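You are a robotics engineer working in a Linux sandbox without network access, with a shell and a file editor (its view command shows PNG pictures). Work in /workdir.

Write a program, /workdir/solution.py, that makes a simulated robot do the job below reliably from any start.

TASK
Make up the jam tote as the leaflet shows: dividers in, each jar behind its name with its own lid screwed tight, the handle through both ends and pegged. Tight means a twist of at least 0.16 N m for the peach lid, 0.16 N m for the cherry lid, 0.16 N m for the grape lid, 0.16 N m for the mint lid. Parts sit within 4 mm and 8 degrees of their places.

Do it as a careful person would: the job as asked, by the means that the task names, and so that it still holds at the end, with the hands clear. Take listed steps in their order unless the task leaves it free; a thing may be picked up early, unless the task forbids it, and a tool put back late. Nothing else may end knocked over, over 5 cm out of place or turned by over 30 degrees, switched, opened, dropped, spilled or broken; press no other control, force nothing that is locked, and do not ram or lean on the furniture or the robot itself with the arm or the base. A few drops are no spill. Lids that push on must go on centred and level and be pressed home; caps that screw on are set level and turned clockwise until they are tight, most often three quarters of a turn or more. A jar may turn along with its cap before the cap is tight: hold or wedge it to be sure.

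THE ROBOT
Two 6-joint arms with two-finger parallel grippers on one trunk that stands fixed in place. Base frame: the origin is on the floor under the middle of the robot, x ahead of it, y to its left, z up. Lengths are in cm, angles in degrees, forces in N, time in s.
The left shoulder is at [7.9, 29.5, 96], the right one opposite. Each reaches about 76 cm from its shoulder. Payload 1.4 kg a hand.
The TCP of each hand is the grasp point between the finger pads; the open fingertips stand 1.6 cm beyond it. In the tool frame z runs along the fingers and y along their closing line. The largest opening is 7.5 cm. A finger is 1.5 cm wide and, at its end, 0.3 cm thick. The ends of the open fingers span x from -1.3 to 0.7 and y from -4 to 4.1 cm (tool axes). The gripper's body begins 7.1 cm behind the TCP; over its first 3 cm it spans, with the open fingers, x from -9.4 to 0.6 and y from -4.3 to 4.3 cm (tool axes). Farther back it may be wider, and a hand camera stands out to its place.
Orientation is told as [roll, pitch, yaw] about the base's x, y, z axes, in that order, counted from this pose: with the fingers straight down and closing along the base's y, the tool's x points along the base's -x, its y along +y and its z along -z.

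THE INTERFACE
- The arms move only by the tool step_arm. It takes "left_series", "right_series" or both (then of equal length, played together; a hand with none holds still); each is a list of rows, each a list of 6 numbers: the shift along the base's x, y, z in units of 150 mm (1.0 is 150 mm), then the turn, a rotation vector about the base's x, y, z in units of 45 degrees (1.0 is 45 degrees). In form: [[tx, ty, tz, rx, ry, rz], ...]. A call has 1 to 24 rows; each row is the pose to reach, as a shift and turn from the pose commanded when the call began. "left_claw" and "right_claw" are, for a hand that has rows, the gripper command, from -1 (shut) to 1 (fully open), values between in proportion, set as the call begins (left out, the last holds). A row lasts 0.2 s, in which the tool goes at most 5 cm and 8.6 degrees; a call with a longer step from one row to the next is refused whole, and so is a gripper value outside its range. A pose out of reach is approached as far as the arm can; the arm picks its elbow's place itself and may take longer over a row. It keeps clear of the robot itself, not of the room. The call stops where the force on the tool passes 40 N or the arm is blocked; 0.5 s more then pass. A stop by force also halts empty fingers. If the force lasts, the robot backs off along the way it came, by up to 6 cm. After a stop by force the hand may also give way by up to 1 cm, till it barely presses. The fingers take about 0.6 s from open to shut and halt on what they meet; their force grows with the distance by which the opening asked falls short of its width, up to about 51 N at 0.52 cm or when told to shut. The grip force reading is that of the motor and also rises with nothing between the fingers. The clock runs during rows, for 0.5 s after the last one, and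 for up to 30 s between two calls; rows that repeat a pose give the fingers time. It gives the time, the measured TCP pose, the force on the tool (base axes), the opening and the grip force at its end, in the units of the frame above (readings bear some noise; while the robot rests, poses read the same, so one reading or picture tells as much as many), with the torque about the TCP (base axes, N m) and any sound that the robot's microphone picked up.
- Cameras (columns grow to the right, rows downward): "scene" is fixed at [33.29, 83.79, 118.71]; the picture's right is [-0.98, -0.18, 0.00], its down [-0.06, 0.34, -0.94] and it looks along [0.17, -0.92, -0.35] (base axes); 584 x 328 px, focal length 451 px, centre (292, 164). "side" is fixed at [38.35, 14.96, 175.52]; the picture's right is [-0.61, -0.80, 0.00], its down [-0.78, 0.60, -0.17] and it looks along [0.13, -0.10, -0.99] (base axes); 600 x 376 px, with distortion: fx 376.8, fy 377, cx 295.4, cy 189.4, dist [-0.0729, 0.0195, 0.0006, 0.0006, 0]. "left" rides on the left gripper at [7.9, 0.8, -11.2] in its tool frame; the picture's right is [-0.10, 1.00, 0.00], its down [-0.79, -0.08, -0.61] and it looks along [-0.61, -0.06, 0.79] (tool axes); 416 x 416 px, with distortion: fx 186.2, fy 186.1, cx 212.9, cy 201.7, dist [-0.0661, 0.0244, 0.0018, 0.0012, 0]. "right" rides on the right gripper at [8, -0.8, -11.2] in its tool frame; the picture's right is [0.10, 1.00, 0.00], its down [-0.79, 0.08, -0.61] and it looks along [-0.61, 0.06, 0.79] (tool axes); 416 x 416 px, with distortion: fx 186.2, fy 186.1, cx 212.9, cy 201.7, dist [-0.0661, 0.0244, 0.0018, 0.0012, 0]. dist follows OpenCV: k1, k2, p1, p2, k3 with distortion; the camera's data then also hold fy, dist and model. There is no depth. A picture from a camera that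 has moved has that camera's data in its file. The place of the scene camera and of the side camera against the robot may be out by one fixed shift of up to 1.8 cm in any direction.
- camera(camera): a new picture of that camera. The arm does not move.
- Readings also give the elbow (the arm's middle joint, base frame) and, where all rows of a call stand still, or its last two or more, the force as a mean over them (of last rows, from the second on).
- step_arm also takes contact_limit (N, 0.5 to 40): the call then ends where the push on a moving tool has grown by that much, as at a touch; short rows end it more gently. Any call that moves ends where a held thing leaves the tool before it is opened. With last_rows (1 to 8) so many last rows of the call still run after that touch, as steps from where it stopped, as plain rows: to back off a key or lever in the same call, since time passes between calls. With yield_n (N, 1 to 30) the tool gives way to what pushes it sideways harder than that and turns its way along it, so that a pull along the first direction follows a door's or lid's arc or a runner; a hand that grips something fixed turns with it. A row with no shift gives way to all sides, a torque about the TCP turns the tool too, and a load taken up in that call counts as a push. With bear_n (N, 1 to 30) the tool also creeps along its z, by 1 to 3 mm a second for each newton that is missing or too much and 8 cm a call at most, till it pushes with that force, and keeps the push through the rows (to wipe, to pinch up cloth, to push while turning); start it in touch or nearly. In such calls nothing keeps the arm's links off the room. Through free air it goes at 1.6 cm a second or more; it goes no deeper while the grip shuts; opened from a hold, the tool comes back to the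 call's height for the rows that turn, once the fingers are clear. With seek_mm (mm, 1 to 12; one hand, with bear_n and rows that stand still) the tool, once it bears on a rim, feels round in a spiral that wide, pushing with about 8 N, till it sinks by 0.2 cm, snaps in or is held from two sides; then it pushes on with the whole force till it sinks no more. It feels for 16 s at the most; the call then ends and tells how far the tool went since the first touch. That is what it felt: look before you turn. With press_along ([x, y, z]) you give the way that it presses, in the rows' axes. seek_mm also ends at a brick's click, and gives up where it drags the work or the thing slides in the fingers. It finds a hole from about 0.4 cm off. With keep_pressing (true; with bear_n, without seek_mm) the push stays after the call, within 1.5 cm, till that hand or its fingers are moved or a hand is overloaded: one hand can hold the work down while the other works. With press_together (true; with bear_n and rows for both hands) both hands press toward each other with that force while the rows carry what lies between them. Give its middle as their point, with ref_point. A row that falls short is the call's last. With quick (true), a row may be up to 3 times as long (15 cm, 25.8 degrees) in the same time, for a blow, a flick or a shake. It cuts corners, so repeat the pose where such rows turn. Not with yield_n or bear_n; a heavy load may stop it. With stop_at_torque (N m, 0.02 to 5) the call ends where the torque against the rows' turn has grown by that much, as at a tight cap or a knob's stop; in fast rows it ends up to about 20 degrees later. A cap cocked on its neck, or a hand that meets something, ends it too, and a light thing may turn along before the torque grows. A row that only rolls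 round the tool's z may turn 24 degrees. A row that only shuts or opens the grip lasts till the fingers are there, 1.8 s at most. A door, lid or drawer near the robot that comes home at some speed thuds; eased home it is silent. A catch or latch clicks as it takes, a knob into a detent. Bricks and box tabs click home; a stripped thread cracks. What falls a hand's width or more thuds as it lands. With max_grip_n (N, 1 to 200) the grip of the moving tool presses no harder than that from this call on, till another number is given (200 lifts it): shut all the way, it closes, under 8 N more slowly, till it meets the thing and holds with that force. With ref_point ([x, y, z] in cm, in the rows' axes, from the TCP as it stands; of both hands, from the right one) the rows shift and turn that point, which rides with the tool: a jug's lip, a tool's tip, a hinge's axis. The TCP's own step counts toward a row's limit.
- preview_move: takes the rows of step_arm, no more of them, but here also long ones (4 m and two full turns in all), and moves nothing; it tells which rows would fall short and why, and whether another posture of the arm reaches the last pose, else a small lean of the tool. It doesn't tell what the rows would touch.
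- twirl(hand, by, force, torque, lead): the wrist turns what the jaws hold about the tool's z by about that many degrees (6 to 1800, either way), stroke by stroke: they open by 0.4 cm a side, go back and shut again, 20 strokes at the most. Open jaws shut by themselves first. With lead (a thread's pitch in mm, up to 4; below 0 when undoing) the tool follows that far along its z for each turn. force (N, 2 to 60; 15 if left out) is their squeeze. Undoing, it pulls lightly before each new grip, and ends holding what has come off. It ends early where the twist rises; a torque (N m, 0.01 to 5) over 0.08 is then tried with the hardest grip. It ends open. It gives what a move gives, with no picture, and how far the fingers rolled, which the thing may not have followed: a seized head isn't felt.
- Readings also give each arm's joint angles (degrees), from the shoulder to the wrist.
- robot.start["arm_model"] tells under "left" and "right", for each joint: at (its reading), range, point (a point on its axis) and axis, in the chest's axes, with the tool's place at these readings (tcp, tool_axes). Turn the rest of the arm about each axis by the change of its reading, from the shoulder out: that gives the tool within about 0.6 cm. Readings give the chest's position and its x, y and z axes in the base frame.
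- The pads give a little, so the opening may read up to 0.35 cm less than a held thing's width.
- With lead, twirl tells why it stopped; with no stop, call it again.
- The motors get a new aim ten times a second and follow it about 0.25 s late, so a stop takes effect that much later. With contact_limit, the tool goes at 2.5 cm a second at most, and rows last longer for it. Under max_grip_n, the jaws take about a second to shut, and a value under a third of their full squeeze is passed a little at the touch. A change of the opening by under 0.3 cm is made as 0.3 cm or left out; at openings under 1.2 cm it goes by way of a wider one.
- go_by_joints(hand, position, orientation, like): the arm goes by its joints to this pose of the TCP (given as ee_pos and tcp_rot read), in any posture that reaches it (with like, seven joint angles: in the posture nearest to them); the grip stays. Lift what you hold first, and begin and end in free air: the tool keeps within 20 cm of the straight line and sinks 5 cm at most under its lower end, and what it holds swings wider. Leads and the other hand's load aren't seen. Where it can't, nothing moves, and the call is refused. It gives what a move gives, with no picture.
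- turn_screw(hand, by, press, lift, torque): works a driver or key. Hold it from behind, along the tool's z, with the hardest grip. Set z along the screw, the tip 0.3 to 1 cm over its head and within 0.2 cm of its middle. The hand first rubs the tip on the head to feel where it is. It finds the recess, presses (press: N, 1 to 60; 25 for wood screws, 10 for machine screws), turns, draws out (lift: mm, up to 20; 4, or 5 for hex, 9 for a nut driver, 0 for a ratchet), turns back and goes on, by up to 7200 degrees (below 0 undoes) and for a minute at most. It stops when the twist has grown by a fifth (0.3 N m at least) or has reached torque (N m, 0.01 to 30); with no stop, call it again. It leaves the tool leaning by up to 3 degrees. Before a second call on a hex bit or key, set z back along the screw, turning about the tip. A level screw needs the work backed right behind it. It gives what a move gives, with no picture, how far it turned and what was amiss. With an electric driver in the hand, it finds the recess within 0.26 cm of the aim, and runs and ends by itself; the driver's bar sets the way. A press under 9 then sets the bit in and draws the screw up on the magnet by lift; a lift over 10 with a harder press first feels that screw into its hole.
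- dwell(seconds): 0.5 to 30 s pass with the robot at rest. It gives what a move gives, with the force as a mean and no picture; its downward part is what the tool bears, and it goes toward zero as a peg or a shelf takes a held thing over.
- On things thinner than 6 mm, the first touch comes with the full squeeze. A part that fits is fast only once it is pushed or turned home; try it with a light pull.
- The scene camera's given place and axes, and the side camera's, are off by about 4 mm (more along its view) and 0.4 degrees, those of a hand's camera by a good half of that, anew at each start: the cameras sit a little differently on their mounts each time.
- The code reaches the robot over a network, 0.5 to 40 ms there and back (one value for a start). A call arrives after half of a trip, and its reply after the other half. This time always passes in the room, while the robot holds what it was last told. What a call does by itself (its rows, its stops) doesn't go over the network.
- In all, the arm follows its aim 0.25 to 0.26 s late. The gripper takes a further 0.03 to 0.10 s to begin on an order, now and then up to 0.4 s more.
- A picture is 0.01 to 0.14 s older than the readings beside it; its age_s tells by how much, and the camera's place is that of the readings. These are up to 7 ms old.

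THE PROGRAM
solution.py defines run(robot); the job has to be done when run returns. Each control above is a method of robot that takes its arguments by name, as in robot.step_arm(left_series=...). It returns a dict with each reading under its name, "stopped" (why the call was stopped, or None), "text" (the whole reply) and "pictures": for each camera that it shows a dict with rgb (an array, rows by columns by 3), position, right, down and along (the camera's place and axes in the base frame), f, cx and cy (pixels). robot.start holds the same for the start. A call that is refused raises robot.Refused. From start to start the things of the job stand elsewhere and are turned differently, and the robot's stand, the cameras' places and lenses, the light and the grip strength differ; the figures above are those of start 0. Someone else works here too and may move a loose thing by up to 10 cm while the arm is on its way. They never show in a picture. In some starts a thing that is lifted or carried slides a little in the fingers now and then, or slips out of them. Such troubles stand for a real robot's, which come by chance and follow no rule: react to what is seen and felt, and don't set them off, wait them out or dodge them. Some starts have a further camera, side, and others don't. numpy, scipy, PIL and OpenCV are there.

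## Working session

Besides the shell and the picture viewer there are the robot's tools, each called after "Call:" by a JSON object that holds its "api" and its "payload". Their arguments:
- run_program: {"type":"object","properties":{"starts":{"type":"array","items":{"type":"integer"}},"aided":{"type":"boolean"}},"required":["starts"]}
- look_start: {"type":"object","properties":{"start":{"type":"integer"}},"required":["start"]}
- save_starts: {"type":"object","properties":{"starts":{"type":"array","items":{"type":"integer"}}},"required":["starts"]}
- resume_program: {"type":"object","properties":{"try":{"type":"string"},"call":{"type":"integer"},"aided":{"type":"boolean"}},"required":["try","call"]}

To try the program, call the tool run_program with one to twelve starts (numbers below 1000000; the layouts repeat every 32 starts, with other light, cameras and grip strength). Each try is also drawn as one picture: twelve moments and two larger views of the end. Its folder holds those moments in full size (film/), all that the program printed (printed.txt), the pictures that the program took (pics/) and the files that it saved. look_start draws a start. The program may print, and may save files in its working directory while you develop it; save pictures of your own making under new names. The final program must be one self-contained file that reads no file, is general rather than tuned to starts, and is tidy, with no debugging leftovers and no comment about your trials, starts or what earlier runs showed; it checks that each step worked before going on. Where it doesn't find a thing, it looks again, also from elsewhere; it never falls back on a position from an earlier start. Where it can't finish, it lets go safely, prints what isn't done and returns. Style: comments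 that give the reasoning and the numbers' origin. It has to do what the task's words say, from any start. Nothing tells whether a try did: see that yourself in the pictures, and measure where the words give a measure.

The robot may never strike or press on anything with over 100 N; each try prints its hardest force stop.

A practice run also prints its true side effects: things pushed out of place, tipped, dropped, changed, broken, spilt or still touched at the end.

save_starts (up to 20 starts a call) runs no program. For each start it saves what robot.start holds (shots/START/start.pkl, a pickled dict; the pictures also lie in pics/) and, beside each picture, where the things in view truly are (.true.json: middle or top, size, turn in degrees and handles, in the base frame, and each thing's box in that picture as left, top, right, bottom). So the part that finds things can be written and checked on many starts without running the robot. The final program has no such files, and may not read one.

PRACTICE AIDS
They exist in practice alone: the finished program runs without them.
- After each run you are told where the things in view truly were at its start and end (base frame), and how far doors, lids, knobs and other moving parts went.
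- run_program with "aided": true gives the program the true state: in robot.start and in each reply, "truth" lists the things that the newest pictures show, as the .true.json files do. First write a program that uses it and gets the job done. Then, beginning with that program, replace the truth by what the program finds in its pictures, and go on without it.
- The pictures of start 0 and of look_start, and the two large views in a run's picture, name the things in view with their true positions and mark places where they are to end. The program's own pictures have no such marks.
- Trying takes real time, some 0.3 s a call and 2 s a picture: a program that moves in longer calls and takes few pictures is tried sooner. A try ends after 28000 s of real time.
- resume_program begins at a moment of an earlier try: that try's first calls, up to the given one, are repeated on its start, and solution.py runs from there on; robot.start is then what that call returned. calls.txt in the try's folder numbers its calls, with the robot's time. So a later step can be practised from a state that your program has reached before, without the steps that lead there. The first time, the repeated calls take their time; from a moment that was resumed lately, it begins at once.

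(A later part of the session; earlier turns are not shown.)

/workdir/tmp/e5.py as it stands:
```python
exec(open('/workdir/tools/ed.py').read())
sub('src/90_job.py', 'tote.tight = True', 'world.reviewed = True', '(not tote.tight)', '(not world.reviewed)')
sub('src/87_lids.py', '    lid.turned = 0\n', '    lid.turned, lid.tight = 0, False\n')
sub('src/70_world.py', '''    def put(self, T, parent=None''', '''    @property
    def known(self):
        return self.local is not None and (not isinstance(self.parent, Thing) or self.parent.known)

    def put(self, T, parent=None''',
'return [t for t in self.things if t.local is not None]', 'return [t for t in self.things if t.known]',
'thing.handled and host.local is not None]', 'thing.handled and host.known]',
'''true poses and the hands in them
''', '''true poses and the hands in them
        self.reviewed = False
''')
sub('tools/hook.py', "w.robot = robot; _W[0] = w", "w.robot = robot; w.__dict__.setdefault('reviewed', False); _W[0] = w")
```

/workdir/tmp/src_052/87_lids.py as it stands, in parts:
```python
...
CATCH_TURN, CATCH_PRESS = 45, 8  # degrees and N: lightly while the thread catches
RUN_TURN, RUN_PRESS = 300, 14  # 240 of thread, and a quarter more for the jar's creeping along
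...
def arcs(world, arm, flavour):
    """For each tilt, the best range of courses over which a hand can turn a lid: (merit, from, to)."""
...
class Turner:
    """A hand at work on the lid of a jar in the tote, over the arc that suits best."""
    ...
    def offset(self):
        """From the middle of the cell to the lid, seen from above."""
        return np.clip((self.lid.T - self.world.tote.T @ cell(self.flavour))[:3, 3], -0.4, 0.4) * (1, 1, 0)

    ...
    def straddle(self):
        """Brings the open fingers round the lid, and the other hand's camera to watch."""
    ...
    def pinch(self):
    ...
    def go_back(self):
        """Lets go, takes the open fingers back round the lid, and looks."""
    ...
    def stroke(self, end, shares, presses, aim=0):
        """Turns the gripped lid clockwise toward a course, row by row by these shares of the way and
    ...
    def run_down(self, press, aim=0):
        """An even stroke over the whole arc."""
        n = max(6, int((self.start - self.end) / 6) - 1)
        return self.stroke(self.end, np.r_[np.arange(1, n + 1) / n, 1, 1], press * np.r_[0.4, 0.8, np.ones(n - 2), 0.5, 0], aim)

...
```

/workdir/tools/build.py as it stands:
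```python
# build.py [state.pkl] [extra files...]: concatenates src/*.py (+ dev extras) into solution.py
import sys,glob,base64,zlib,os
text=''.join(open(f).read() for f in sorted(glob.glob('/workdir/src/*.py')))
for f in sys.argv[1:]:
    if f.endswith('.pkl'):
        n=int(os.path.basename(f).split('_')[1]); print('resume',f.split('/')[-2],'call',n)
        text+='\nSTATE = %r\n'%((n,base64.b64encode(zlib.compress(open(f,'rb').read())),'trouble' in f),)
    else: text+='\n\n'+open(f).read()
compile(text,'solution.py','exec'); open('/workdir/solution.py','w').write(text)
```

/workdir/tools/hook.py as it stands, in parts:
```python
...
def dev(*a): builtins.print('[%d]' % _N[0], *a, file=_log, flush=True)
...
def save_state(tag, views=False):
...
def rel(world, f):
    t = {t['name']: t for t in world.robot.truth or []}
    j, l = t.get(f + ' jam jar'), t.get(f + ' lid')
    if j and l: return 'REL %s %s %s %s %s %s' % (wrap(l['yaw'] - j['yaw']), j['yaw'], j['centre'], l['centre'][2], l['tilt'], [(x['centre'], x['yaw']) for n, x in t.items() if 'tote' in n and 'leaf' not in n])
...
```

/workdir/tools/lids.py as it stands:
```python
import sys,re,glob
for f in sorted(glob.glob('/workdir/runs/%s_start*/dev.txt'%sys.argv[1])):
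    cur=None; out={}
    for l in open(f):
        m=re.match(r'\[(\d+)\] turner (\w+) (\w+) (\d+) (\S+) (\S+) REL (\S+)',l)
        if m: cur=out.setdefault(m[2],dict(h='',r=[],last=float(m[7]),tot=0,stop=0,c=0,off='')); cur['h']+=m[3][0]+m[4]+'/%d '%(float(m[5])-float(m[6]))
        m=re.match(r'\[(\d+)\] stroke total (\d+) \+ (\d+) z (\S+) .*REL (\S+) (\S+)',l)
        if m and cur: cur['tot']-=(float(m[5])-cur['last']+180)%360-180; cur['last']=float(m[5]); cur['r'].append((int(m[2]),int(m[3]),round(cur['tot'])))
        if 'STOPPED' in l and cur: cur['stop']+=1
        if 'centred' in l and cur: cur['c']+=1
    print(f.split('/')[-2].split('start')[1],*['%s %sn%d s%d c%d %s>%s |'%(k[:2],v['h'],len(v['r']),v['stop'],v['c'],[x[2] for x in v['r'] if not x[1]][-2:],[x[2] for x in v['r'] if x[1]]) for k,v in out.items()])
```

```bash
cd /workdir && python3 tools/lids.py 044 | cut -c1-420; echo; python3 tools/lids.py 045 | cut -c1-300; echo; for s in 200 201 202 204 206 207 208 209 210; do echo $s $(grep -h "turner" runs/046_start$s/dev.txt | awk '{printf "%s %s %s/%s..%s | ", $3,$4,$5,$6,$7}'); done; grep -n "turner\|stroke total" runs/047_start16/dev.txt | head -12 | cut -c1-170; diff tmp/src_046/87_lids.py src/87_lids.py
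```

```text
128 pe r50/20 n20 s0 c4 [248, 252]>[266, 270, 270, 270, 270] | mi l45/27 n16 s5 c0 [254, 256]>[258, 263, 270, 270, 270] | gr l50/50 n11 s5 c0 [236, 261]>[262, 262, 263, 263, 264] | ch l35/52 n11 s5 c0 [235, 261]>[261, 261, 261, 261, 261] |
132 pe r45/27 n16 s0 c2 [243, 256]>[266, 268, 270, 270, 270] | mi l55/20 n20 s5 c1 [252, 255]>[256, 257, 258, 259, 261] | gr l50/57 n11 s0 c2 [251, 266]>[269, 269, 269, 269, 269] | ch r40/35 n14 s0 c2 [248, 258]>[269, 270, 270, 270, 270] |
133 pe r45/27 n16 s0 c4 [249, 258]>[267, 270, 269, 270, 270] | mi l55/20 n20 s5 c1 [249, 249]>[252, 256, 257, 257, 258] | gr l55/70 n10 s0 c0 [254, 267]>[270, 270, 270, 271, 270] | ch r40/37 n13 s0 c1 [234, 255]>[266, 271, 271, 270, 271] |
136 pe r50/25 n17 s0 c4 [250, 253]>[268, 270, 269, 270, 270] | mi l55/20 n20 s5 c0 [253, 257]>[259, 261, 261, 262, 261] | gr l50/50 n11 s1 c0 [233, 259]>[264, 264, 268, 270, 269] | ch r40/37 n13 s0 c1 [242, 258]>[271, 271, 271, 271, 270] |
138 pe r45/25 n17 s0 c2 [246, 256]>[270, 270, 270, 270, 270] | mi r45/17 n23 s0 c4 [254, 257]>[264, 271, 270, 270, 271] | gr r25/57 r25/57 r25/62 r25/60 r25/60 r25/60 n11 s0 c0 [256, 256]>[] |
139 pe r45/27 n16 s0 c4 [245, 255]>[266, 270, 270, 269, 270] | mi l55/20 n20 s5 c1 [253, 254]>[256, 258, 259, 258, 258] | gr l50/45 n12 s5 c0 [236, 260]>[263, 267, 267, 269, 269] | ch r40/40 n13 s0 c4 [248, 261]>[269, 270, 270, 270, 270] |
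141 pe r55/15 n25 s0 c4 [251, 253]>[261, 265, 270, 270, 270] | mi l45/27 n16 s5 c1 [245, 254]>[261, 263, 262, 262, 262] | gr l45/57 n11 s0 c0 [246, 262]>[264, 268, 269, 269, 269] | ch l30/47 n12 s0 c4 [246, 259]>[264, 264, 263, 263, 263] |
142 pe r50/22 n19 s0 c4 [252, 252]>[263, 270, 270, 270, 270] | mi l45/22 n19 s5 c0 [255, 258]>[260, 262, 262, 262, 269] | gr l55/70 n10 s0 c0 [251, 270]>[270, 270, 271, 271, 270] | ch l35/45 n12 s5 c0 [242, 257]>[259, 263, 263, 263, 263] |
143 pe r45/22 n19 s0 c4 [254, 258]>[270, 270, 270, 270, 270] | mi r45/17 n23 s1 c0 [255, 257]>[266, 270, 270, 269, 270] | gr r30/47 r30/47 r25/50 r25/50 r30/55 r30/55 n13 s0 c0 [257, 256]>[] |
145 pe r45/25 n17 s0 c4 [241, 257]>[271, 270, 270, 271, 270] | mi r45/15 n25 s0 c0 [252, 254]>[261, 267, 270, 270, 270] | gr r25/55 r25/57 r25/57 r25/57 r25/57 r25/57 n11 s0 c0 [256, 255]>[] |
146 pe r50/20 n20 s0 c4 [247, 254]>[259, 269, 269, 270, 270] | mi l55/22 n19 s5 c0 [252, 258]>[258, 261, 263, 269, 269] | gr l45/70 n10 s0 c2 [247, 256]>[263, 263, 263, 270, 269] | ch l35/45 n12 s5 c0 [234, 255]>[258, 263, 263, 263, 263] |
157 pe r45/25 n17 s0 c4 [237, 256]>[265, 270, 271, 271, 271] | mi r45/17 n22 s0 c0 [246, 256]>[266, 269, 270, 270, 269] | gr r25/57 r25/60 r25/60 r25/62 r25/62 r25/62 n11 s0 c0 [257, 257]>[] |

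0
1 mi l55/22 n23 s9 c3 [254, 257]>[258, 259, 261, 261, 262, 262, 263, 263, 263] |
10 gr r50/70 n9 s0 c2 [248, 262]>[263, 270, 270, 270] |
11
12 mi l60/20 r15/32 n22 s6 c1 [253, 253]>[256, 259, 262, 262, 264, 264, 264] | gr r25/70 n9 s0 c3 [248, 253]>[260, 268, 267, 267] |
15
17
2 mi l55/20 l50/22 n25 s11 c2 [252, 256]>[257, 258, 258, 259, 260, 260, 262, 262, 266, 266] |
3
6
7
9

200 peach right 50/72.5..47.5 | mint left 55/-50.0..-70.0 | mint right 55/90.0..80.0 | grape left 55/0.0..-70.0 | grape right 55/7.5..-37.5 | cherry right 45/72.5..27.5 |
201 peach right 50/72.5..47.5 | mint left 55/-47.5..-70.0 | mint right 60/90.0..82.5 | grape left 45/-2.5..-72.5 | grape right 50/5.0..-35.0 | cherry right 40/72.5..32.5 |
202 peach right 45/75.0..50.0 | mint right 45/-47.5..-67.5 | grape right 25/92.5..32.5 | cherry right 40/75.0..32.5 |
204 peach right 45/75.0..50.0 | mint right 45/-50.0..-65.0 | grape right 30/90.0..35.0 | cherry right 40/75.0..32.5 |
206 peach right 50/70.0..50.0 | mint left 50/-47.5..-72.5 | mint right 60/92.5..82.5 | grape left 45/-22.5..-75.0 | grape right 35/67.5..27.5 | cherry left 35/-27.5..-80.0 | cherry right 50/75.0..42.5 |
207 peach right 45/75.0..50.0 | mint right 45/-47.5..-65.0 | grape right 30/87.5..37.5 | cherry right 40/75.0..30.0 |
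208 peach right 45/75.0..50.0 | mint left 60/-47.5..-67.5 | mint right 60/92.5..82.5 | grape left 60/0.0..-70.0 | grape right 25/72.5..2.5 | cherry right 40/75.0..40.0 |
209 peach right 45/75.0..50.0 | mint right 45/-47.5..-65.0 | grape right 25/85.0..30.0 | cherry right 40/75.0..30.0 |
210 peach right 50/70.0..50.0 | mint left 50/-47.5..-72.5 | mint right 60/92.5..82.5 | grape left 45/-2.5..-72.5 | grape right 55/5.0..-27.5 | cherry right 45/72.5..32.5 |
59:[110] turner mint right 60 92.5 82.5 REL -109.0 -126.0 [55.9, -11.9, 78.0] 80.6 0 [([56.0, -4.0, 81.1], -90.0)]
62:[119] stroke total 10 + 0 z 4.64 [ 0.19 -0.19] (0.5371561589169197, 52) REL -114.0 -132.0 [56.1, -12.1, 78.0] 80.6 0 [([56.0, -4.0, 81.1], -90.0)]
65:[126] stroke total 20 + 0 z 4.64 [ 0.2  -0.25] (0.5452138410784175, 49) REL -121.0 -137.0 [56.2, -12.2, 78.0] 80.6 0 [([56.0, -4.1, 81.1], -90.0)]
68:[135] stroke total 30 + 0 z 4.60 [ 0.28 -0.17] (0.5523439611425038, 51) REL -127.0 -142.0 [56.2, -12.2, 78.0] 80.6 0 [([56.0, -4.1, 81.1], -90.0)]
71:[142] stroke total 41 + 0 z 4.60 [ 0.24 -0.22] (0.58460924272854, 49) REL -136.0 -145.0 [56.2, -12.2, 78.0] 80.6 0 [([56.0, -4.1, 81.1], -90.0)]
74:[151] stroke total 50 + 0 z 4.60 [ 0.27 -0.14] (0.59478203980051, 55) REL -142.0 -149.0 [56.3, -12.2, 78.0] 80.6 0 [([56.0, -4.1, 81.1], -90.0)]
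77:[160] stroke total 60 + 0 z 4.60 [ 0.24 -0.19] (0.6154773917679813, 52) REL -150.0 -153.0 [56.2, -12.3, 78.0] 80.6 0 [([56.0, -4.1, 81.1], -90.0)]
80:[169] stroke total 70 + 0 z 4.59 [ 0.18 -0.18] (0.6370299758146314, 53) REL -156.0 -158.0 [56.1, -12.3, 78.0] 80.6 0 [([56.0, -4.1, 81.1], -90.0)]
83:[178] stroke total 80 + 0 z 4.57 [ 0.25 -0.13] (0.578342761473892, 53) REL -166.0 -160.0 [56.2, -12.3, 78.0] 80.6 0 [([56.0, -4.2, 81.1], -90.0)]
86:[187] stroke total 90 + 0 z 4.56 [ 0.25 -0.16] (0.5740351460269557, 52) REL -172.0 -165.0 [56.2, -12.3, 78.0] 80.5 0 [([56.0, -4.2, 81.1], -90.0)]
89:[196] stroke total 100 + 0 z 4.55 [ 0.28 -0.21] (0.62435837407937, 52) REL -178.0 -170.0 [56.2, -12.2, 78.0] 80.5 0 [([56.0, -4.2, 81.1], -90.0)]
92:[205] stroke total 110 + 0 z 4.53 [ 0.27 -0.18] (0.5926611902412919, 53) REL 176.0 -175.0 [56.2, -12.2, 78.0] 80.5 0 [([56.0, -4.2, 81.1], -90.0)]
118c118
<         self.arm.grip(0)
---
>         self.arm.grasp()
```

```bash
cd /workdir && ls runs/046_start200/*.pkl | xargs -n1 basename | tr '\n' ' '; echo; ls runs/046_start206/*.pkl | xargs -n1 basename | grep -i mint | tr '\n' ' '; echo; cat tmp/x_handle.py; cat src/90_job.py; grep -n "turner\|stroke total" runs/046_start200/dev.txt | grep -A32 "mint left" | cut -c1-100 | tail -18
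```

```text
state_0052_put-the-left-divider-in.pkl state_0081_put-the-right-divider-in.pkl state_0115_put-the-peach-jar-behind-its-name.pkl state_0142_put-the-mint-jar-behind-its-name.pkl state_0168_put-the-grape-jar-behind-its-name.pkl state_0197_put-the-cherry-jar-behind-its-name.pkl state_0226_set-the-peach-lid-on.pkl state_0361_screw-the-peach-lid-tight.pkl state_0400_set-the-mint-lid-on.pkl state_0415_trouble.pkl state_0610_screw-the-mint-lid-tight.pkl state_0642_set-the-grape-lid-on.pkl state_0752_screw-the-grape-lid-tight.pkl state_0763_trouble.pkl state_0797_set-the-cherry-lid-on.pkl state_0893_screw-the-cherry-lid-tight.pkl state_1033_put-the-handle-through-both-ends.pkl state_1072_peg-the-handles-left-end.pkl state_1099_peg-the-handles-right-end.pkl state_1103_look-the-tote-over.pkl state_1105_end.pkl 
state_0129_put-the-mint-jar-behind-its-name.pkl state_0411_set-the-mint-lid-on.pkl state_0589_screw-the-mint-lid-tight.pkl 
import re
_to_do=to_do
def to_do(world): return [s for s in _to_do(world) if re.search('handle through|lift the handle',s[0])]
for _n in ('tap', 'fetch_peg', 'stand_up', 'perch_bar'): _wrap(_n)
_grasp=Arm.grasp
def _g2(self):
    T=self.T; _grasp(self); dev('grasp', self.gap, twist(T,self.T)[:3], apply(self.T,FINGERTIPS))
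Arm.grasp=_g2


# ---------------------------------------------------------------- the job

ORDER = ("peach", "mint", "grape", "cherry")  # the end cells first, while their neighbours leave room
ATTEMPTS = 6


def next_loose(world, things, near):
    """Of several like things, the one that is in a hand, or else the loose one nearest to a point."""
    return min((t for t in things if not isinstance(t.parent, Thing)),
               key=lambda t: np.inf if t.local is None else (t.parent is None) * (norm(t.T[:3, 3] - near) + 100 * t.astray))


def measure(world, thing, goal, arm):
    """Looks how far a thing is from its goal in its parent's frame."""
    world.look(arm, arm.other, focus=[world.tote, thing])
    if not seen(thing):
        inspect(world, arm, outline(thing.shape, thing.T), [thing])
    return twist(goal, thing.local)[:3]


def verify(world, thing, goal, arm):
    """Makes sure that a thing sits at its goal. If not, it counts as loose again."""
    miss = measure(world, thing, goal, arm)
    dev('verify', thing.name, miss, angle(thing.local[:3, 2], EZ), thing.support)
    if not seen(thing, 0.4 if thing.shape is PEG else 0.3):
        thing.lose()
        raise Trouble(f"the {thing.name} does not show in its place")
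    if np.hypot(*miss[:2]) > 0.5 or miss[2] > 0.3 or angle(thing.local[:3, 2], EZ) > 7:
        thing.put(thing.T, None, [0.2] * 3, [2] * 3)
        raise Trouble(f"the {thing.name} does not sit in its place")


def insert_divider(world, y):
    tote, goal, yaws = world.tote, pose((0, y, FLOOR_Z)), (0, 180)
    divider = next_loose(world, world.dividers, apply(tote.T, goal[:3, 3]))
    arm = place(world, divider, grips_at((0, 0, 2.5), yaws, TILTS), DIVIDER_T, tote, goal, yaws,
                WALL_Z - FLOOR_Z, (0.08, 0.08, 0.25), (3, 1.5, 1))
    withdraw(world, arm)
    verify(world, divider, goal, arm)
    divider.put(tote.T @ goal, tote, (0.05, 0.06, 0.02), (1, 0.3, 0.7))


def insert_jar(world, flavour):
    """Takes a jar by its neck, which is 3.9 cm across, and sets it into its cell."""
    tote, jar, goal = world.tote, world.jars[flavour], cell(flavour)
    arm = place(world, jar, grips_at((0, 0, 5.13), ROUND, TILTS), 3.9, tote, goal, ROUND,
                WALL_Z - FLOOR_Z, (0.13, 0.13, 0.25), (2.5, 2.5, 10))
    withdraw(world, arm)
    verify(world, jar, goal, arm)
    jar.put(tote.T @ pose(np.r_[jar.local[:2, 3], FLOOR_Z]), tote, (0.15, 0.15, 0.02), [0.3] * 3)


def fallen(thing):
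    """Whether a loose thing lies on its side or leans, or did when it was taken; the handle, on the bare board."""
    if thing.local is None or isinstance(thing.parent, Thing):
        return False
    T = thing.rest if thing.parent else thing.T
    return T[2, 3] < BAR_HALF[2] + 0.4 if thing.shape is BAR else abs(T[2, 2]) < (0.94 if thing.shape is DIVIDER else 0.7)


def stand_up(world, thing):
    """Pinches a fallen jar by its body, or a flat divider by its ends, and stands it on the board."""
    tilts, spots = np.arange(-135, 136, 5.0), free_spots(world, thing, np.eye(3), x=(-14, 2))
    if thing.shape is not DIVIDER:
        return set_up(world, thing, grips_at((0, 0, 3.3), ROUND, tilts), 2 * JAR_R, spots)
    # Either long edge may be its top.
    grips, flip = grips_at((0, 0, 2.3), (90, -90), tilts), about(DIVIDER.middle, turn(EX, 180))
    set_up(world, thing, np.hstack([grips, flip @ grips]), 2 * DIVIDER_HALF, np.vstack([spots, spots @ flip]))
    if thing.T[2, 2] < 0:
        thing.put(thing.T @ flip)


def to_do(world):
    """The steps that are still open, in the leaflet's order: (what, function, its arguments)."""
    tote, bar = world.tote, world.bar
    empty = lambda things, host, side: not any(t.parent is host and t.local[1, 3] * side > 0 for t in things)
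    name = lambda side: "left" if side > 0 else "right"
    steps = [(f"stand the {t.name} up", stand_up, [t]) for t in [*world.dividers, *world.jars.values()] if fallen(t)]
    steps += [(f"put the {name(y)} divider in", insert_divider, [y]) for y in SLOT_Y if empty(world.dividers, tote, y)]
    steps += [(f"put the {f} jar behind its name", insert_jar, [f]) for f in ORDER if world.jars[f].parent is not tote]
    for f in ORDER:
        steps += [(f"set the {f} lid on", set_lid, [f])] * (world.lids[f].parent is not world.jars[f])
        steps += [(f"screw the {f} lid tight", screw_lid, [f])] * (not world.lids[f].tight)
    steps += [("lift the handle off the board", perch_bar, [])] * int(fallen(bar))
    steps += [("put the handle through both ends", thread_bar, [])] * (bar.parent is not tote)
    steps += [(f"peg the handle's {name(k)} end", insert_peg, [k]) for k in (1, -1) if empty(world.pegs, bar, k)]
    return steps + [("look the tote over", review, [])] * (not world.reviewed)


def recover(world, trouble):
    """After a trouble: finds out what the hands still hold, frees them otherwise, and looks at the tote."""
    for arm in world.arms:
        if arm.held:
            arm.grip(0, rows=5)
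            if arm.gap < 0.6 * arm.pinch:
                arm.held.lose()
                arm.held = None
        if not arm.held:
            if arm.shut:
                arm.grip(min(arm.gap + 1.0, WIDEST))
            withdraw(world, arm)
    if isinstance(trouble, NoWay):
        park_both(world)
    arm, tote = min(world.arms, key=lambda a: (a.held is not None, norm(a.T[:3, 3]))), world.tote
    tote.disturb(1.5)
    tote.astray = not (inspect(world, arm, outline(TOTE, tote.T), [tote], 22) and seen(tote))
    if world.bar.parent is tote and not tote.astray:
        verify(world, world.bar, bar_pose(0), arm)


def review(world):
    """At the end each hand looks at its half of the tote, since a later step may have undone an earlier one."""
    tote, bar = world.tote, world.bar
    for arm in world.arms:
        half = [t for t in [*world.lids.values(), *world.pegs] if t.seen_from(tote)[1, 3] * arm.sign > 0]
        for thing in [tote, bar, *half]:
            thing.disturb()
        if not inspect(world, arm, np.vstack([outline(t.shape, t.T) for t in half]), [tote, bar, *half]):
            raise Trouble("the pictures do not fit")
        dev('review', *[(t.name, t.support, t.seen_from(tote)[:3, 3]) for t in [bar, *half]])
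        for thing in filter(absent, [bar, *half]):
            thing.lose()
            raise Trouble(f"the {thing.name} does not show in its place")
    world.reviewed = True


def work(world):
    """Does the open steps one by one, each up to ATTEMPTS times."""
    tries, troubles = collections.Counter(), []
    while steps := to_do(world):
        what, step, arguments = steps[0]
        if tries[what] >= ATTEMPTS:
            return
        try:
            if troubles:
                recover(world, troubles.pop())
            require(world, world.tote)
            search_for(world, [t for t in world.things if t.parent is None and (t.local is None or t.astray) and not t.missed])
            if to_do(world)[:1] != steps[:1]:
                continue
            step(world, *arguments)
            tries[what] += 1
            save_state(what.replace(' ', '-').replace("'", ''))
        except Trouble as trouble:
            print(f"Trouble ({what}): {trouble}")
            tries[what] += 1
            troubles.append(trouble)


def finish(world):
    """Puts down what is still in a hand, and takes both hands away from the work."""
    for arm in 2 * world.arms:  # a second round for what went wrong in the first
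        try:
            if holds_bar_in_post(world, arm):
                let_go(arm, BAR_OPENING, None)
            elif arm.held:
                put_down(world, arm)
            elif arm.shut:
                arm.grip(min(arm.gap + 1.2, WIDEST))
            park(world, arm)
        except Trouble as trouble:
            print(f"Trouble (clearing the {arm.side} hand): {trouble}")


def run(robot):
    world = World(robot)
    try:
        survey(world)
    except Trouble as trouble:
        print(f"Trouble (looking round): {trouble}")
    else:
        work(world)
        finish(world)
    left = [what for what, _, _ in to_do(world)]
    print("Not done: " + "; ".join(left) if left else "The tote is made up.")
277:[529] stroke total 300 + 0 z 4.33 [0.17 0.22] (0.4504289754464992, 87) None
284:[544] turner mint right 55 90.0 80.0 None
287:[552] stroke total 300 + 10 z 4.31 [ 0.2  -0.09] (0.63058649892152, 81) None
290:[558] stroke total 300 + 21 z 4.33 [ 0.25 -0.16] (0.6035787048258389, 81) None
293:[564] stroke total 300 + 31 z 4.33 [ 0.23 -0.15] (0.6436210869178396, 84) None
296:[570] stroke total 300 + 41 z 4.31 [ 0.2 -0.2] (0.599747134804902, 83) None
299:[576] stroke total 300 + 51 z 4.32 [ 0.23 -0.17] (0.6188046311745007, 88) None
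302:[582] stroke total 300 + 61 z 4.33 [ 0.24 -0.17] (0.6267046812532382, 81) None
305:[588] stroke total 300 + 71 z 4.32 [ 0.22 -0.17] (0.6288947035496298, 82) None
343:[654] turner grape left 55 0.0 -70.0 None
346:[660] stroke total 70 + 0 z 4.52 [-0.04 -0.07] (0.5907962050340538, 33) None
349:[666] stroke total 140 + 0 z 4.47 [-0.11 -0.03] (0.7058435829701712, 55) None
352:[674] stroke total 211 + 0 z 4.37 [0.   0.13] (0.6068131399567113, 40) None
355:[680] stroke total 281 + 0 z 4.32 [0.  0.2] (0.6337708495051027, 47) None
358:[686] stroke total 300 + 0 z 4.30 [0.02 0.19] (0.6678237107304946, 36) None
365:[698] turner grape right 55 7.5 -37.5 None
369:[705] stroke total 300 + 13 z 4.31 [-0.07  0.21] (0.6378398818945055, 35) None
373:[712] stroke total 300 + 27 z 4.31 [-0.11  0.2 ] (0.6528444764603836, 36) None
```

```bash
cd /workdir && cat src/60_arm.py
```

```text
# ---------------------------------------------------------------- the arms
# Two things are learnt on the way: where the hand truly is for given readings (from pictures), and
# by how much each joint trails its command (from readings). The first guesses are typical values
# measured on this kind of arm.

STIFFNESS = np.array([80, 80, 80, 10, 10, 10]) * DEG  # N m per degree of lag
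PLAY = np.array([0.21, 0.06, 0.04, 0.04, 0.1, 0.05])  # degrees by which a link trails its motor
ROW_UNITS = np.array([15] * 3 + [45 * DEG] * 3)
WRIST = np.array([0, 0, 0, 1, 1, 1], bool)


class Trouble(Exception):
    """A step did not work out."""


class NoWay(Trouble):
    """An arm cannot get past the things or the other arm."""


class OutOfReach(Trouble):
    """No hand gets at a thing with the grips that were tried."""


class Filter:
    """A Kalman filter, from (name, first guess, sigma) blocks."""

    def __init__(self, *blocks):
        self.sigma = np.concatenate([sigma for _, _, sigma in blocks]).astype(float)
        self.x = np.concatenate([np.broadcast_to(x, len(sigma)) for _, x, sigma in blocks]).astype(float)
        self.P = np.diag(self.sigma ** 2)
        ends = np.cumsum([len(sigma) for _, _, sigma in blocks])
        self.at = {name: slice(end - len(sigma), end) for (name, _, sigma), end in zip(blocks, ends)}

    def __getitem__(self, name):
        return self.x[self.at[name]]

    def fade(self, name, keep):
        """Forgets part of a block that holds only nearby."""
        k = np.ones(len(self.x))
        k[self.at[name]] = keep
        self.x *= k
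        self.P = k[:, None] * self.P * k + np.diag((1 - k * k) * self.sigma ** 2)

    def observe(self, H, value, noise):
        S = H @ self.P @ H.T + noise
        miss = value - H @ self.x
        S += np.diag(np.maximum((miss / 2.5) ** 2 - np.diag(S), 0))  # outliers count for less
        gain = np.linalg.solve(S, H @ self.P).T
        self.x += gain @ miss
        self.P -= gain @ H @ self.P


class Arm:
    """One arm in the world frame, which is the board's. q holds the links' angles as read."""

    def __init__(self, robot, side):
        self.robot, self.side, self.sign = robot, side, 1 if side == "left" else -1
        self.base = np.eye(4)  # the robot's base in the world, set once the board is found
        self.kin = Kinematics(robot.start, side)
        self.other = self.held = None
        self.shut = False
        self.thud = False  # heard since the fingers last moved
        self.pinch = 0.0  # the opening at which the held thing was taken
        self.forget()
        self.lags = Filter(("weight", 0, (0.01, 0.02, 0.03, 0.1, 0.1, 0.01)),
                           ("friction", (0.45, 0.6, 0.7, 0.95, 0.8, 0.88) + PLAY, (0.1, 0.25, 0.25, 0.2, 0.15, 0.1)),
                           ("payload", 0, [0.15]), ("load", (0, 0.1, 0.1, 0.15, 0, 0), (0.01, 0.02, 0.04, 0.08, 0.01, 0.01)),
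                           ("rising", 0, (0.08, 0.15, 0.18, 0.18, 0.14, 0.14)), ("falling", 0, (0.08, 0.15, 0.18, 0.18, 0.14, 0.14)))
        self.command = self.tool_in(robot.start)
        self.q = self.kin.solve(self.command)[0]
        self.way = np.zeros(6)  # each joint's last direction
        self.adrift = True  # the commanded pose is not known exactly
        self.lens = Picture(robot.start["pictures"][side])
        self.mount = inv(self.command) @ self.lens.told  # the camera in the tool frame
        self.read(robot.start)

    def tool_in(self, reply):
        R = Rotation.from_euler("xyz", reply[self.side + "_tcp_rot"], degrees=True).as_matrix()
        return pose(reply[self.side + "_ee_pos"], R @ FINGERS_DOWN)

    def read(self, reply):
        self.gap, self.angles = reply[self.side + "_finger_gap"], reply[self.side + "_joint angles"]
        self.force, self.torque = (np.array(reply[self.side + name]) for name in ("_ft_force", "_wrist_torque"))
        motors = self.kin.solve(self.tool_in(reply))[0]
        q = motors - PLAY * np.clip((self.kin.solve(self.command)[0] - motors) / 0.4, -1, 1)
        moved = np.abs(q - self.q)
        self.errors.fade("local", np.exp(-moved.sum() / 80))
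        for name in ("rising", "falling"):
            self.lags.fade(name, np.exp(-moved / 25 - moved.sum() / 400))
        self.q = q

    # -- where the hand truly is

    def forget(self):
        self.errors = Filter(("offset", 0, [2.8] * 6),
                             ("sag", (0, 0.02, 0.07, 0.31, 0.7, 0), (0.01, 0.03, 0.04, 0.1, 0.2, 0.01)),
                             ("local", 0, (0.06, 0.05, 0.06, 0.12, 0.12, 0.12)),
                             ("base", 0, [1.0] * 3 + [0.7 * DEG] * 3),
                             ("tool", 0, [0.08] * 3 + [0.15 * DEG] * 3))

    def ends(self):
        """The robot's base in the world, and the true tool in the nominal one."""
        base, tool = self.errors["base"], self.errors["tool"]
        return (self.base @ shifted(about(self.kin.base, exp_rot(base[3:])), base[:3]),
                pose(tool[:3], exp_rot(tool[3:])))

    def bend(self, q):
        return self.errors["offset"] + self.errors["local"] + self.errors["sag"] * self.kin.gravity(q)

    def chain(self, q):
        """The true tool pose, joint places and joint axes for readings q."""
        base, tool = self.ends()
        T, points, axes = self.kin.chain(q + self.bend(q))
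        return base @ T @ tool, apply(base, points), axes @ base[:3, :3].T

    def pose(self, q):
        return self.chain(q)[0]

    @property
    def T(self):
        return self.pose(self.q)

    def solve(self, T):
        """The readings at which the tool is truly at T, and their leeway to the limits."""
        base, tool = self.ends()
        true, short = self.kin.solve(inv(base) @ T @ inv(tool))
        q = true - self.bend(true - self.bend(true))
        return q, np.where(short > 0, -90.0, self.kin.leeway(q))

    def jacobian(self, q):
        return both(self.ends()[0]) @ self.kin.jacobian(q + self.bend(q))

    def doubt(self):
        """The hand's pose as an unknown for a match."""
        J, T = self.jacobian(self.q), self.T
        base = both(self.base)
        base[:3, 3:] = np.cross(self.base[:3, :3].T, T[:3, 3] - apply(self.ends()[0], self.kin.base)).T
        H = np.hstack([J, J * self.kin.gravity(self.q), J, base, both(T)])
        spread = np.linalg.cholesky(H @ self.errors.P @ H.T + np.diag([0.015] * 3 + [0.03 * DEG] * 3) ** 2)
        free = Free(T[:3, 3], spread)
        free.gain = self.errors.P @ np.linalg.solve(spread, H).T
        return free

    def learn(self, free):
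        """Takes over what a match found out about the hand's pose."""
        found = free.motion() @ self.T
        left = np.linalg.solve(free.spread, np.linalg.solve(free.spread, free.cov).T)
        step = free.gain @ free.z
        self.errors.x += step
        self.errors.P += np.diag((0.05 * step) ** 2) - free.gain @ (np.eye(6) - left) @ free.gain.T
        # The rest is a bending under load or the error of linearising, and holds only here.
        self.errors["local"][:] += np.linalg.solve(self.jacobian(self.q), twist(self.T, found))

    # -- moving

    def lag_terms(self, q, way):
        weight = self.kin.gravity(q)
        per_newton = np.zeros(6)
        if self.held:
            J, lever = self.kin.jacobian(q), self.kin.pose(q)[:3, :3] @ apply(self.held.local, self.held.shape.middle)
            per_newton = (J[2] + np.cross(J[3:].T, lever)[:, 2]) * 0.01 / DEG / STIFFNESS
        return np.column_stack([np.diag(weight), np.diag(way), per_newton, np.diag(way * np.abs(weight)),
                                np.diag(way > 0), np.diag(way < 0)])

    def lag(self, q, way):
        return self.lag_terms(q, way) @ self.lags.x

    def noise(self, q):
        """The covariance with which moving joints miss their aims. The controller's own error is in
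        the tool's pose, so a straight elbow magnifies it in the joints."""
        spread = np.linalg.solve(self.kin.jacobian(q), np.diag([0.05] * 3 + [0.09 * DEG] * 3))
        return spread @ spread.T + np.diag([0.04, 0.06, 0.06, 0.08, 0.08, 0.08]) ** 2

    def anchor(self):
        """Rows count from the commanded pose, which no reading tells after a stop. A move by joints
        to where the arm rests makes it known again."""
        command = self.kin.pose(self.kin.within(self.q + self.lag(self.q, np.zeros(6))))
        angles = Rotation.from_matrix(command[:3, :3] @ FINGERS_DOWN).as_euler("xyz", degrees=True)
        try:
            self.reply = self.robot.go_by_joints(hand=self.side, position=command[:3, 3].tolist(),
                                                 orientation=angles.tolist(), like=list(self.angles))
        except self.robot.Refused:
            return
        self.command, self.way, self.adrift = command, np.zeros(6), bool(self.reply["stopped"])
        self.read(self.reply)

    def send(self, commands, **options):
        """Plays commanded joint angles, with rows put in wherever a step would be too long."""
        path, last, pace = [], self.kin.solve(self.command)[0], 3.35 if options.get("quick") else 1
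        for c in self.kin.within(commands):
            step = twist(self.kin.pose(last), self.kin.pose(c))
            n = int(max(norm(step[:3]) / 4.4, norm(step[3:]) / (7.5 * DEG), np.abs(c - last).max() / 9) / pace) + 1
            path += list(self.kin.pose(np.linspace(last, c, n + 1)[1:]))
            last = c
        while path:
            part, path = path[:24], path[24:]
            rows = [(twist(self.command, T) / ROW_UNITS).tolist() for T in part]
            try:
                reply = self.robot.step_arm(**{self.side + "_series": rows}, **options)
            except self.robot.Refused as reason:
                raise Trouble(f"a move was refused: {reason}")
            self.command, self.thud = part[-1], self.thud or "thud" in reply["text"]
            lost = reply["stopped"] or "out of reach" in reply["text"]
            for arm in (self, self.other) if lost else ():  # the controller now aims at about where they are
                arm.command, arm.adrift = arm.tool_in(reply), True
            self.read(reply)
            self.other.read(reply)
            if lost:
                break
        self.reply = reply
        return not lost

    def follow(self, path, push=None, joints=None, free=True, hold=1, **options):
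        """Moves through joint angles, each command leading by the joint's lag. `push` is a wrench
        (N, N m) to exert, or one for each row; `joints` are those that may move, and `free` says
        that the hand meets nothing, so that the lags can be learnt."""
        if self.adrift:
            self.anchor()
        start, resting = self.q, self.kin.solve(self.command)[0]
        pushes = np.broadcast_to(0 if push is None else push, (len(path), 6)) * [0.01, 0.01, 0.01, 1, 1, 1] / DEG
        path = np.vstack([start, path])
        moves = np.ptp(path, axis=0) > 0.08 if joints is None else joints
        way, turned, commands = self.way.copy(), start.copy(), []
        for before, q, wrench in zip(path, path[1:], pushes):
            now = np.where(moves & (np.abs(q - before) > 1e-3), np.sign(q - before), way)
            turned = np.where(now != way, before, turned)
            way = now
            lead = self.lag(q, way) + self.jacobian(q).T @ wrench * (1 / STIFFNESS + self.errors["sag"])
            for at in (q,) if commands else (before, q):  # the first row takes up the slack
                commands.append(np.where(moves | (push is not None), at + lead, resting))
        done = self.send(commands + commands[-1:] * hold, **options)
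        self.way = way
        self.check_load()
        went = (self.q - turned) * way
        k = moves & (went > 0.2) & ((path[-1] - turned) * way > 0.7)  # shorter moves end within the friction
        if free and push is None and k.any() and not self.adrift:
            self.lags.observe(self.lag_terms(self.q, way)[k], (commands[-1] - self.q)[k], self.noise(self.q)[np.ix_(k, k)])
        return done

    def check_load(self):
        if self.held and ("left the tool" in (self.reply["stopped"] or "") or self.gap < 0.6 * self.pinch):
            raise Trouble(f"the {self.held.name} slipped out")

    def carry_on(self, goal):
        """Adds a move to the standing command. Joints that go on the way they came then start together."""
        commands = self.kin.solve(self.command)[0] + self.line(goal, 0.5) - self.q
        self.send([*commands, commands[-1]])
        self.check_load()

    def line(self, goal, step=1.0, point=(0, 0, 0)):
        """Joint angles that take the tool to a pose, or as far toward it as the arm reaches, while
        a point of the tool goes straight."""
        shift = pose(point)
        start = self.T @ shift
        x = twist(start, goal @ shift)
        n = int(max(norm(x[:3]) / step, norm(x[3:]) / (3 * step * DEG)) + 1.5)
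        q, leeway = self.solve(np.array([twisted(start, u * x) @ inv(shift) for u in eased(n)]))
        within = np.logical_and.accumulate(leeway > min(self.kin.leeway(self.q), 0) - 3)
        return q[within] if within[0] else self.q[None]

    def grip(self, gap, rows=4, force=200):
        """Opens to a gap, or shuts fully when it is 0."""
        here, self.shut, self.thud = self.kin.solve(self.command)[0], gap == 0, False
        self.send([here] * rows, max_grip_n=force, **{self.side + "_claw": 2 * gap / WIDEST - 1})

    def grasp(self):
        """Shuts slowly till the fingers touch, since at full speed they strike, and then squeezes."""
        self.grip(0, force=7)
        self.grip(0, rows=2)

    def picture(self):
        return Picture(self.robot.camera(camera=self.side)["pictures"][self.side])


def eased(n):
    """n shares of a way, from the first step to the end, that start and stop gently."""
    u = np.arange(1, n + 1) / n
    return 1 - (1 - u) ** 2.3 * (1 + 1.6 * u)


def both(T):
    """Turns a twist by a pose's rotation."""
    return np.kron(np.eye(2), T[:3, :3])
```

```bash
cd /workdir; for r in 044 046 047 051; do echo run $r; for d in runs/${r}_start*; do echo -n "$(basename $d | cut -d_ -f2) $(stat -c %y $(ls -tr $d/* 2>/dev/null | grep "^$d/[a-z].*\.[a-z]*$" | head -1) | cut -c12-16)-$(stat -c %y $d/dev.txt | cut -c12-16) n$(wc -l < $d/calls.txt); "; done; echo; done; ls -la --time-style=full-iso tmp/e6.py tmp/e5.py tmp/src_046/90_job.py tmp/src_044/90_job.py 2>/dev/null | cut -c30-; ls -ld --time-style=full-iso runs/04[3-9]_start{0,1,12,200,132,16} 2>/dev/null | cut -c25-
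```

```text
run 044
start128 00:00-19:25 n768; start132 00:00-19:34 n990; start133 00:00-19:35 n951; start136 00:00-19:33 n934; start138 00:00-19:23 n731; start139 00:00-19:35 n968; start141 00:00-19:35 n977; start142 00:00-19:32 n901; start143 00:00-19:26 n799; start145 00:00-19:23 n764; start146 00:00-19:33 n950; start157 00:00-19:22 n750; 
run 046
start200 00:00-21:07 n1105; start201 00:00-21:08 n1111; start202 00:00-21:03 n1002; start203 00:00-20:28 n96; start204 00:00-21:16 n1167; start205 00:00-21:02 n967; start206 00:00-21:03 n1008; start207 00:00-21:00 n940; start208 00:00-21:05 n1049; start209 00:00-21:02 n968; start210 00:00-21:03 n1028; start211 00:00-20:41 n401; 
run 047
start0 00:00-22:35 n77; start1 00:00-22:36 n68; start10 00:00-22:35 n57; start12 00:00-22:38 n149; start13 00:00-22:40 n231; start15 00:00-22:39 n155; start16 00:00-22:48 n474; start17 00:00-22:34 n67; start2 00:00-22:37 n110; start3 00:00-22:35 n81; start6 00:00-22:35 n57; start7 00:00-22:34 n59; 
run 051
start1 00:00-23:05 n106; start10 00:00-23:09 n197; start12 00:00-23:08 n172; start13 00:00-23:03 n63; start15 00:00-23:09 n233; start2 00:00-23:09 n224; start3 00:00-23:04 n73; start7 00:00-23:02 n33; 
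 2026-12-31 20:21:53.934283167 +0000 tmp/e5.py
 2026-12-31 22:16:26.271377883 +0000 tmp/e6.py
 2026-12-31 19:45:57.495082242 +0000 tmp/src_044/90_job.py
 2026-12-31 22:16:26.269818839 +0000 tmp/src_046/90_job.py
  4096 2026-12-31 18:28:33.238955129 +0000 runs/043_start1
 12288 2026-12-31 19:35:08.979078672 +0000 runs/044_start132
  4096 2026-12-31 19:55:46.819116945 +0000 runs/045_start0
  4096 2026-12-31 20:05:12.575134438 +0000 runs/045_start1
  4096 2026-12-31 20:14:33.731151788 +0000 runs/045_start12
 12288 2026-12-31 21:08:24.999251695 +0000 runs/046_start200
  4096 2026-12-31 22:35:54.007413988 +0000 runs/047_start0
  4096 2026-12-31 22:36:13.775414600 +0000 runs/047_start1
  4096 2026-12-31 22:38:18.887418468 +0000 runs/047_start12
  4096 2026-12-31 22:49:19.291438887 +0000 runs/047_start16
  4096 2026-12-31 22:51:41.391443280 +0000 runs/048_start1
  4096 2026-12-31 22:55:28.679450308 +0000 runs/049_start1
```

```bash
cd /workdir && cat > tmp/x_mint.py <<'EOF'
def work(world):
    flavour='mint'; lid=world.lids[flavour]
    if lid.turned < RUN_TURN:
        turner = Turner(world, flavour, hard=False); turner.straddle()
        while lid.turned < RUN_TURN:
            turner.pinch()
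            lid.turned = min(lid.turned + turner.run_down(CATCH_PRESS if lid.turned < CATCH_TURN else RUN_PRESS), RUN_TURN)
            turner.go_back()
            dev('stroke total %.0f + 0 z %.2f' % (lid.turned, lid.local[2, 3]), turner.offset()[:2], lid.support, rel(world, flavour))
        save_state('rundown')
    dev('ARCS', [arcs(world, a, flavour).round(1).tolist() for a in world.arms])
    turner = Turner(world, flavour, hard=True); turner.straddle()
    def slow(p): return turner.stroke(turner.end, (0.02, 0.04, 0.06, 0.1, 0.4, 0.7, 1, 1, 1, 1, 1), p * np.array([0, 0.4, 0.8, 1, 1, 1, 1, 1, 1, 0.5, 0]))
    for name, f, n in (('normal', turner.tighten, 7), ('slow26', lambda: slow(26), 3), ('slow32', lambda: slow(32), 3)):
        for _ in range(n):
            turner.pinch(); lid.turned += f(); turner.go_back()
            dev('stroke total 300 + %.0f z %.2f' % (lid.turned - RUN_TURN, lid.local[2, 3]), name, turner.offset()[:2], lid.support, rel(world, flavour))
def finish(world): pass
EOF
python3 tools/build.py runs/046_start200/state_0400_set-the-mint-lid-on.pkl tools/hook.py tmp/x_mint.py; grep -n "PRINT" runs/046_start200/dev.txt
```

```text
resume 046_start200 call 400
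217:[415] PRINT Trouble (screw the mint lid tight): the mint lid does not show on its jar
403:[763] PRINT Trouble (set the cherry lid on): the cherry lid slipped out
602:[1105] PRINT The tote is made up.
```

Call:
{"api": "resume_program", "payload": {"try": "046_start200", "call": 400, "aided": true}}

```text
start 200: the program ran to its end; ended at 1070 s after 243 calls; force stops 0; side effects: none; picture: runs/052_start200/film.png
truly, at the start (base frame, cm): divider middle [45.5, 3.5, 76.4], turned -90.0 degrees; divider middle [45.5, -1.5, 76.4], turned -90.0 degrees; peach jam jar middle [61.0, 18.5, 77.4], turned -90.0 degrees; cherry jam jar middle [46.8, 20.1, 77.4], turned 71.0 degrees; grape jam jar middle [53.0, 13.0, 77.4], turned -90.0 degrees; mint jam jar middle [67.5, 12.5, 77.4], turned -90.0 degrees; handle bar middle [67.5, -8.0, 76.6], turned -90.0 degrees; handle peg middle [46.5, -6.0, 76.6], turned 25.0 degrees; handle peg middle [45.5, -12.2, 76.6], turned -90.0 degrees; peach lid middle [53.0, -21.0, 75.4], turned -90.0 degrees; cherry lid middle [61.0, -26.5, 75.4], turned -90.0 degrees; grape lid middle [44.5, -19.0, 75.4], turned -90.0 degrees; mint lid middle [45.5, -26.8, 75.4], turned -90.0 degrees; orange t-shirt middle [61.1, 39.3, 77.2], its own corners (two of the hem, then the upper outer ends) [[61.6, 31.4, 74.1], [60.7, 38.6, 74.1], [70.9, 44.2, 74.1], [53.4, 33.8, 74.1]], the middle of its top edge [63.3, 47.7, 74.5], 21% lying open
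truly, at the end (base frame, cm): divider middle [55.8, 1.9, 77.0], turned -91.0 degrees; divider middle [55.8, -8.5, 77.0], turned -91.0 degrees; peach jam jar middle [55.8, 4.5, 78.0], turned 18.0 degrees; cherry jam jar middle [55.7, -0.6, 78.0], turned 85.0 degrees; grape jam jar middle [55.9, -6.0, 78.0], turned -109.0 degrees; mint jam jar middle [55.9, -11.4, 78.0], turned 106.0 degrees; handle bar middle [67.5, -8.0, 76.6], turned -90.0 degrees; handle peg middle [46.8, -4.6, 75.5], turned 4.0 degrees; handle peg middle [45.5, -12.2, 76.6], turned -90.0 degrees; peach lid middle [55.8, 4.5, 80.3], turned -97.0 degrees; cherry lid middle [61.0, -26.5, 75.4], turned -90.0 degrees; grape lid middle [44.5, -19.0, 75.4], turned -90.0 degrees; mint lid middle [55.9, -11.4, 80.3], turned -34.0 degrees; wooden tote middle [55.8, -3.3, 81.1], turned -91.0 degrees; prep board middle [56.0, -4.0, 75.4], turned -90.0 degrees; jam tote leaflet middle [87.1, -5.0, 87.3], turned -84.0 degrees
```

```bash
cd /workdir; grep -h "turner\|stroke total\|ARCS\|STOPPED\|STATE" runs/052_start200/dev.txt | cut -c1-330 | sed 's/(0\.[0-9]*, [0-9]*)//' | tail -28
```

```text
[458] stroke total 101 + 0 z 4.49 [-0.03  0.02]  REL 29.0 -125.0 [55.5, -10.9, 78.0] 80.5 0 [([55.8, -3.3, 81.1], -91.0)]
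[465] stroke total 122 + 0 z 4.48 [0.12 0.1 ]  REL 11.0 -128.0 [55.6, -10.9, 78.0] 80.5 0 [([55.8, -3.3, 81.1], -91.0)]
[472] stroke total 142 + 0 z 4.45 [0.12 0.15]  REL -7.0 -129.0 [55.7, -10.9, 78.0] 80.5 0 [([55.8, -3.3, 81.1], -91.0)]
[479] stroke total 163 + 0 z 4.44 [0.08 0.15]  REL -25.0 -131.0 [55.6, -10.9, 78.0] 80.5 0 [([55.8, -3.3, 81.1], -91.0)]
[486] stroke total 183 + 0 z 4.41 [-0.03  0.04]  REL -45.0 -131.0 [55.6, -10.9, 78.0] 80.4 0 [([55.8, -3.3, 81.1], -91.0)]
[493] stroke total 204 + 0 z 4.38 [0.08 0.08]  REL -62.0 -132.0 [55.6, -10.9, 78.0] 80.4 0 [([55.8, -3.3, 81.1], -90.0)]
[500] stroke total 224 + 0 z 4.36 [-0.08  0.01]  REL -82.0 -132.0 [55.5, -10.9, 78.0] 80.4 0 [([55.8, -3.3, 81.1], -90.0)]
[507] stroke total 245 + 0 z 4.34 [0.09 0.12]  REL -101.0 -133.0 [55.7, -11.0, 78.0] 80.4 0 [([55.8, -3.3, 81.1], -90.0)]
[514] stroke total 265 + 0 z 4.33 [0.04 0.13]  REL -120.0 -135.0 [55.6, -11.0, 78.0] 80.4 0 [([55.8, -3.3, 81.1], -90.0)]
[521] stroke total 285 + 0 z 4.31 [0.15 0.09]  REL -130.0 -145.0 [55.8, -10.9, 78.0] 80.3 0 [([55.8, -3.3, 81.1], -90.0)]
[528] stroke total 300 + 0 z 4.31 [0.12 0.03]  REL -136.0 -158.0 [55.9, -10.9, 78.0] 80.3 0 [([55.8, -3.3, 81.1], -90.0)]
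[528] STATE rundown
[528] ARCS [[[-inf, 0.0, 0.0], [-inf, 0.0, 0.0], [-inf, 0.0, 0.0], [-inf, 0.0, 0.0], [-inf, 0.0, 0.0], [-inf, 0.0, 0.0], [2.1, -50.0, -67.5], [2.5, -50.0, -70.0], [2.6, -50.0, -70.0], [2.4, -50.0, -67.5]], [[-inf, 0.0, 0.0], [-inf, 0.0, 0.0], [-inf, 0.0, 0.0], [-inf, 0.0, 0.0], [-inf, 0.0, 0.0], [1.2, 90.0, 80.0], [1.4, 90.0, 80
[542] turner mint right 60 90.0 82.5 REL -136.0 -158.0 [55.9, -10.9, 78.0] 80.3 0 [([55.8, -3.3, 81.1], -90.0)]
[549] stroke total 300 + 8 z 4.34 normal [ 0.33 -0.4 ]  REL -137.0 -165.0 [55.7, -11.0, 78.0] 80.3 0 [([55.8, -3.3, 81.1], -91.0)]
[558] stroke total 300 + 16 z 4.29 normal [0.28 0.24]  REL -136.0 -172.0 [56.0, -11.0, 78.0] 80.3 0 [([55.8, -3.3, 81.1], -91.0)]
[567] stroke total 300 + 24 z 4.30 normal [0.12 0.02]  REL -136.0 -180.0 [55.8, -11.2, 78.0] 80.3 0 [([55.8, -3.3, 81.1], -91.0)]
[576] stroke total 300 + 32 z 4.31 normal [ 0.27 -0.17]  REL -136.0 173.0 [56.0, -11.4, 78.0] 80.3 0 [([55.8, -3.3, 81.1], -91.0)]
[583] stroke total 300 + 39 z 4.31 normal [ 0.26 -0.19]  REL -137.0 165.0 [56.0, -11.4, 78.0] 80.3 0 [([55.8, -3.3, 81.1], -91.0)]
[590] stroke total 300 + 47 z 4.31 normal [ 0.13 -0.18]  REL -138.0 158.0 [55.8, -11.4, 78.0] 80.3 0 [([55.8, -3.3, 81.1], -91.0)]
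[597] stroke total 300 + 54 z 4.32 normal [ 0.1  -0.18]  REL -138.0 151.0 [55.8, -11.4, 78.0] 80.3 0 [([55.8, -3.3, 81.1], -91.0)]
[604] stroke total 300 + 62 z 4.31 slow26 [ 0.06 -0.17]  REL -138.0 142.0 [55.7, -11.4, 78.0] 80.3 0 [([55.8, -3.3, 81.1], -91.0)]
[611] stroke total 300 + 69 z 4.31 slow26 [ 0.16 -0.18]  REL -138.0 136.0 [55.8, -11.4, 78.0] 80.3 0 [([55.8, -3.3, 81.1], -91.0)]
[618] stroke total 300 + 77 z 4.31 slow26 [ 0.17 -0.15]  REL -137.0 126.0 [55.9, -11.4, 78.0] 80.3 0 [([55.8, -3.3, 81.1], -91.0)]
[627] stroke total 300 + 85 z 4.31 slow32 [ 0.01 -0.17]  REL -138.0 120.0 [55.7, -11.4, 78.0] 80.3 0 [([55.8, -3.3, 81.1], -91.0)]
[636] stroke total 300 + 93 z 4.31 slow32 [ 0.09 -0.18]  REL -140.0 116.0 [55.7, -11.4, 78.0] 80.3 0 [([55.8, -3.3, 81.1], -91.0)]
[643] stroke total 300 + 101 z 4.30 slow32 [ 0.2  -0.14]  REL -140.0 106.0 [55.9, -11.4, 78.0] 80.3 0 [([55.8, -3.3, 81.1], -91.0)]
[643] STATE end
```

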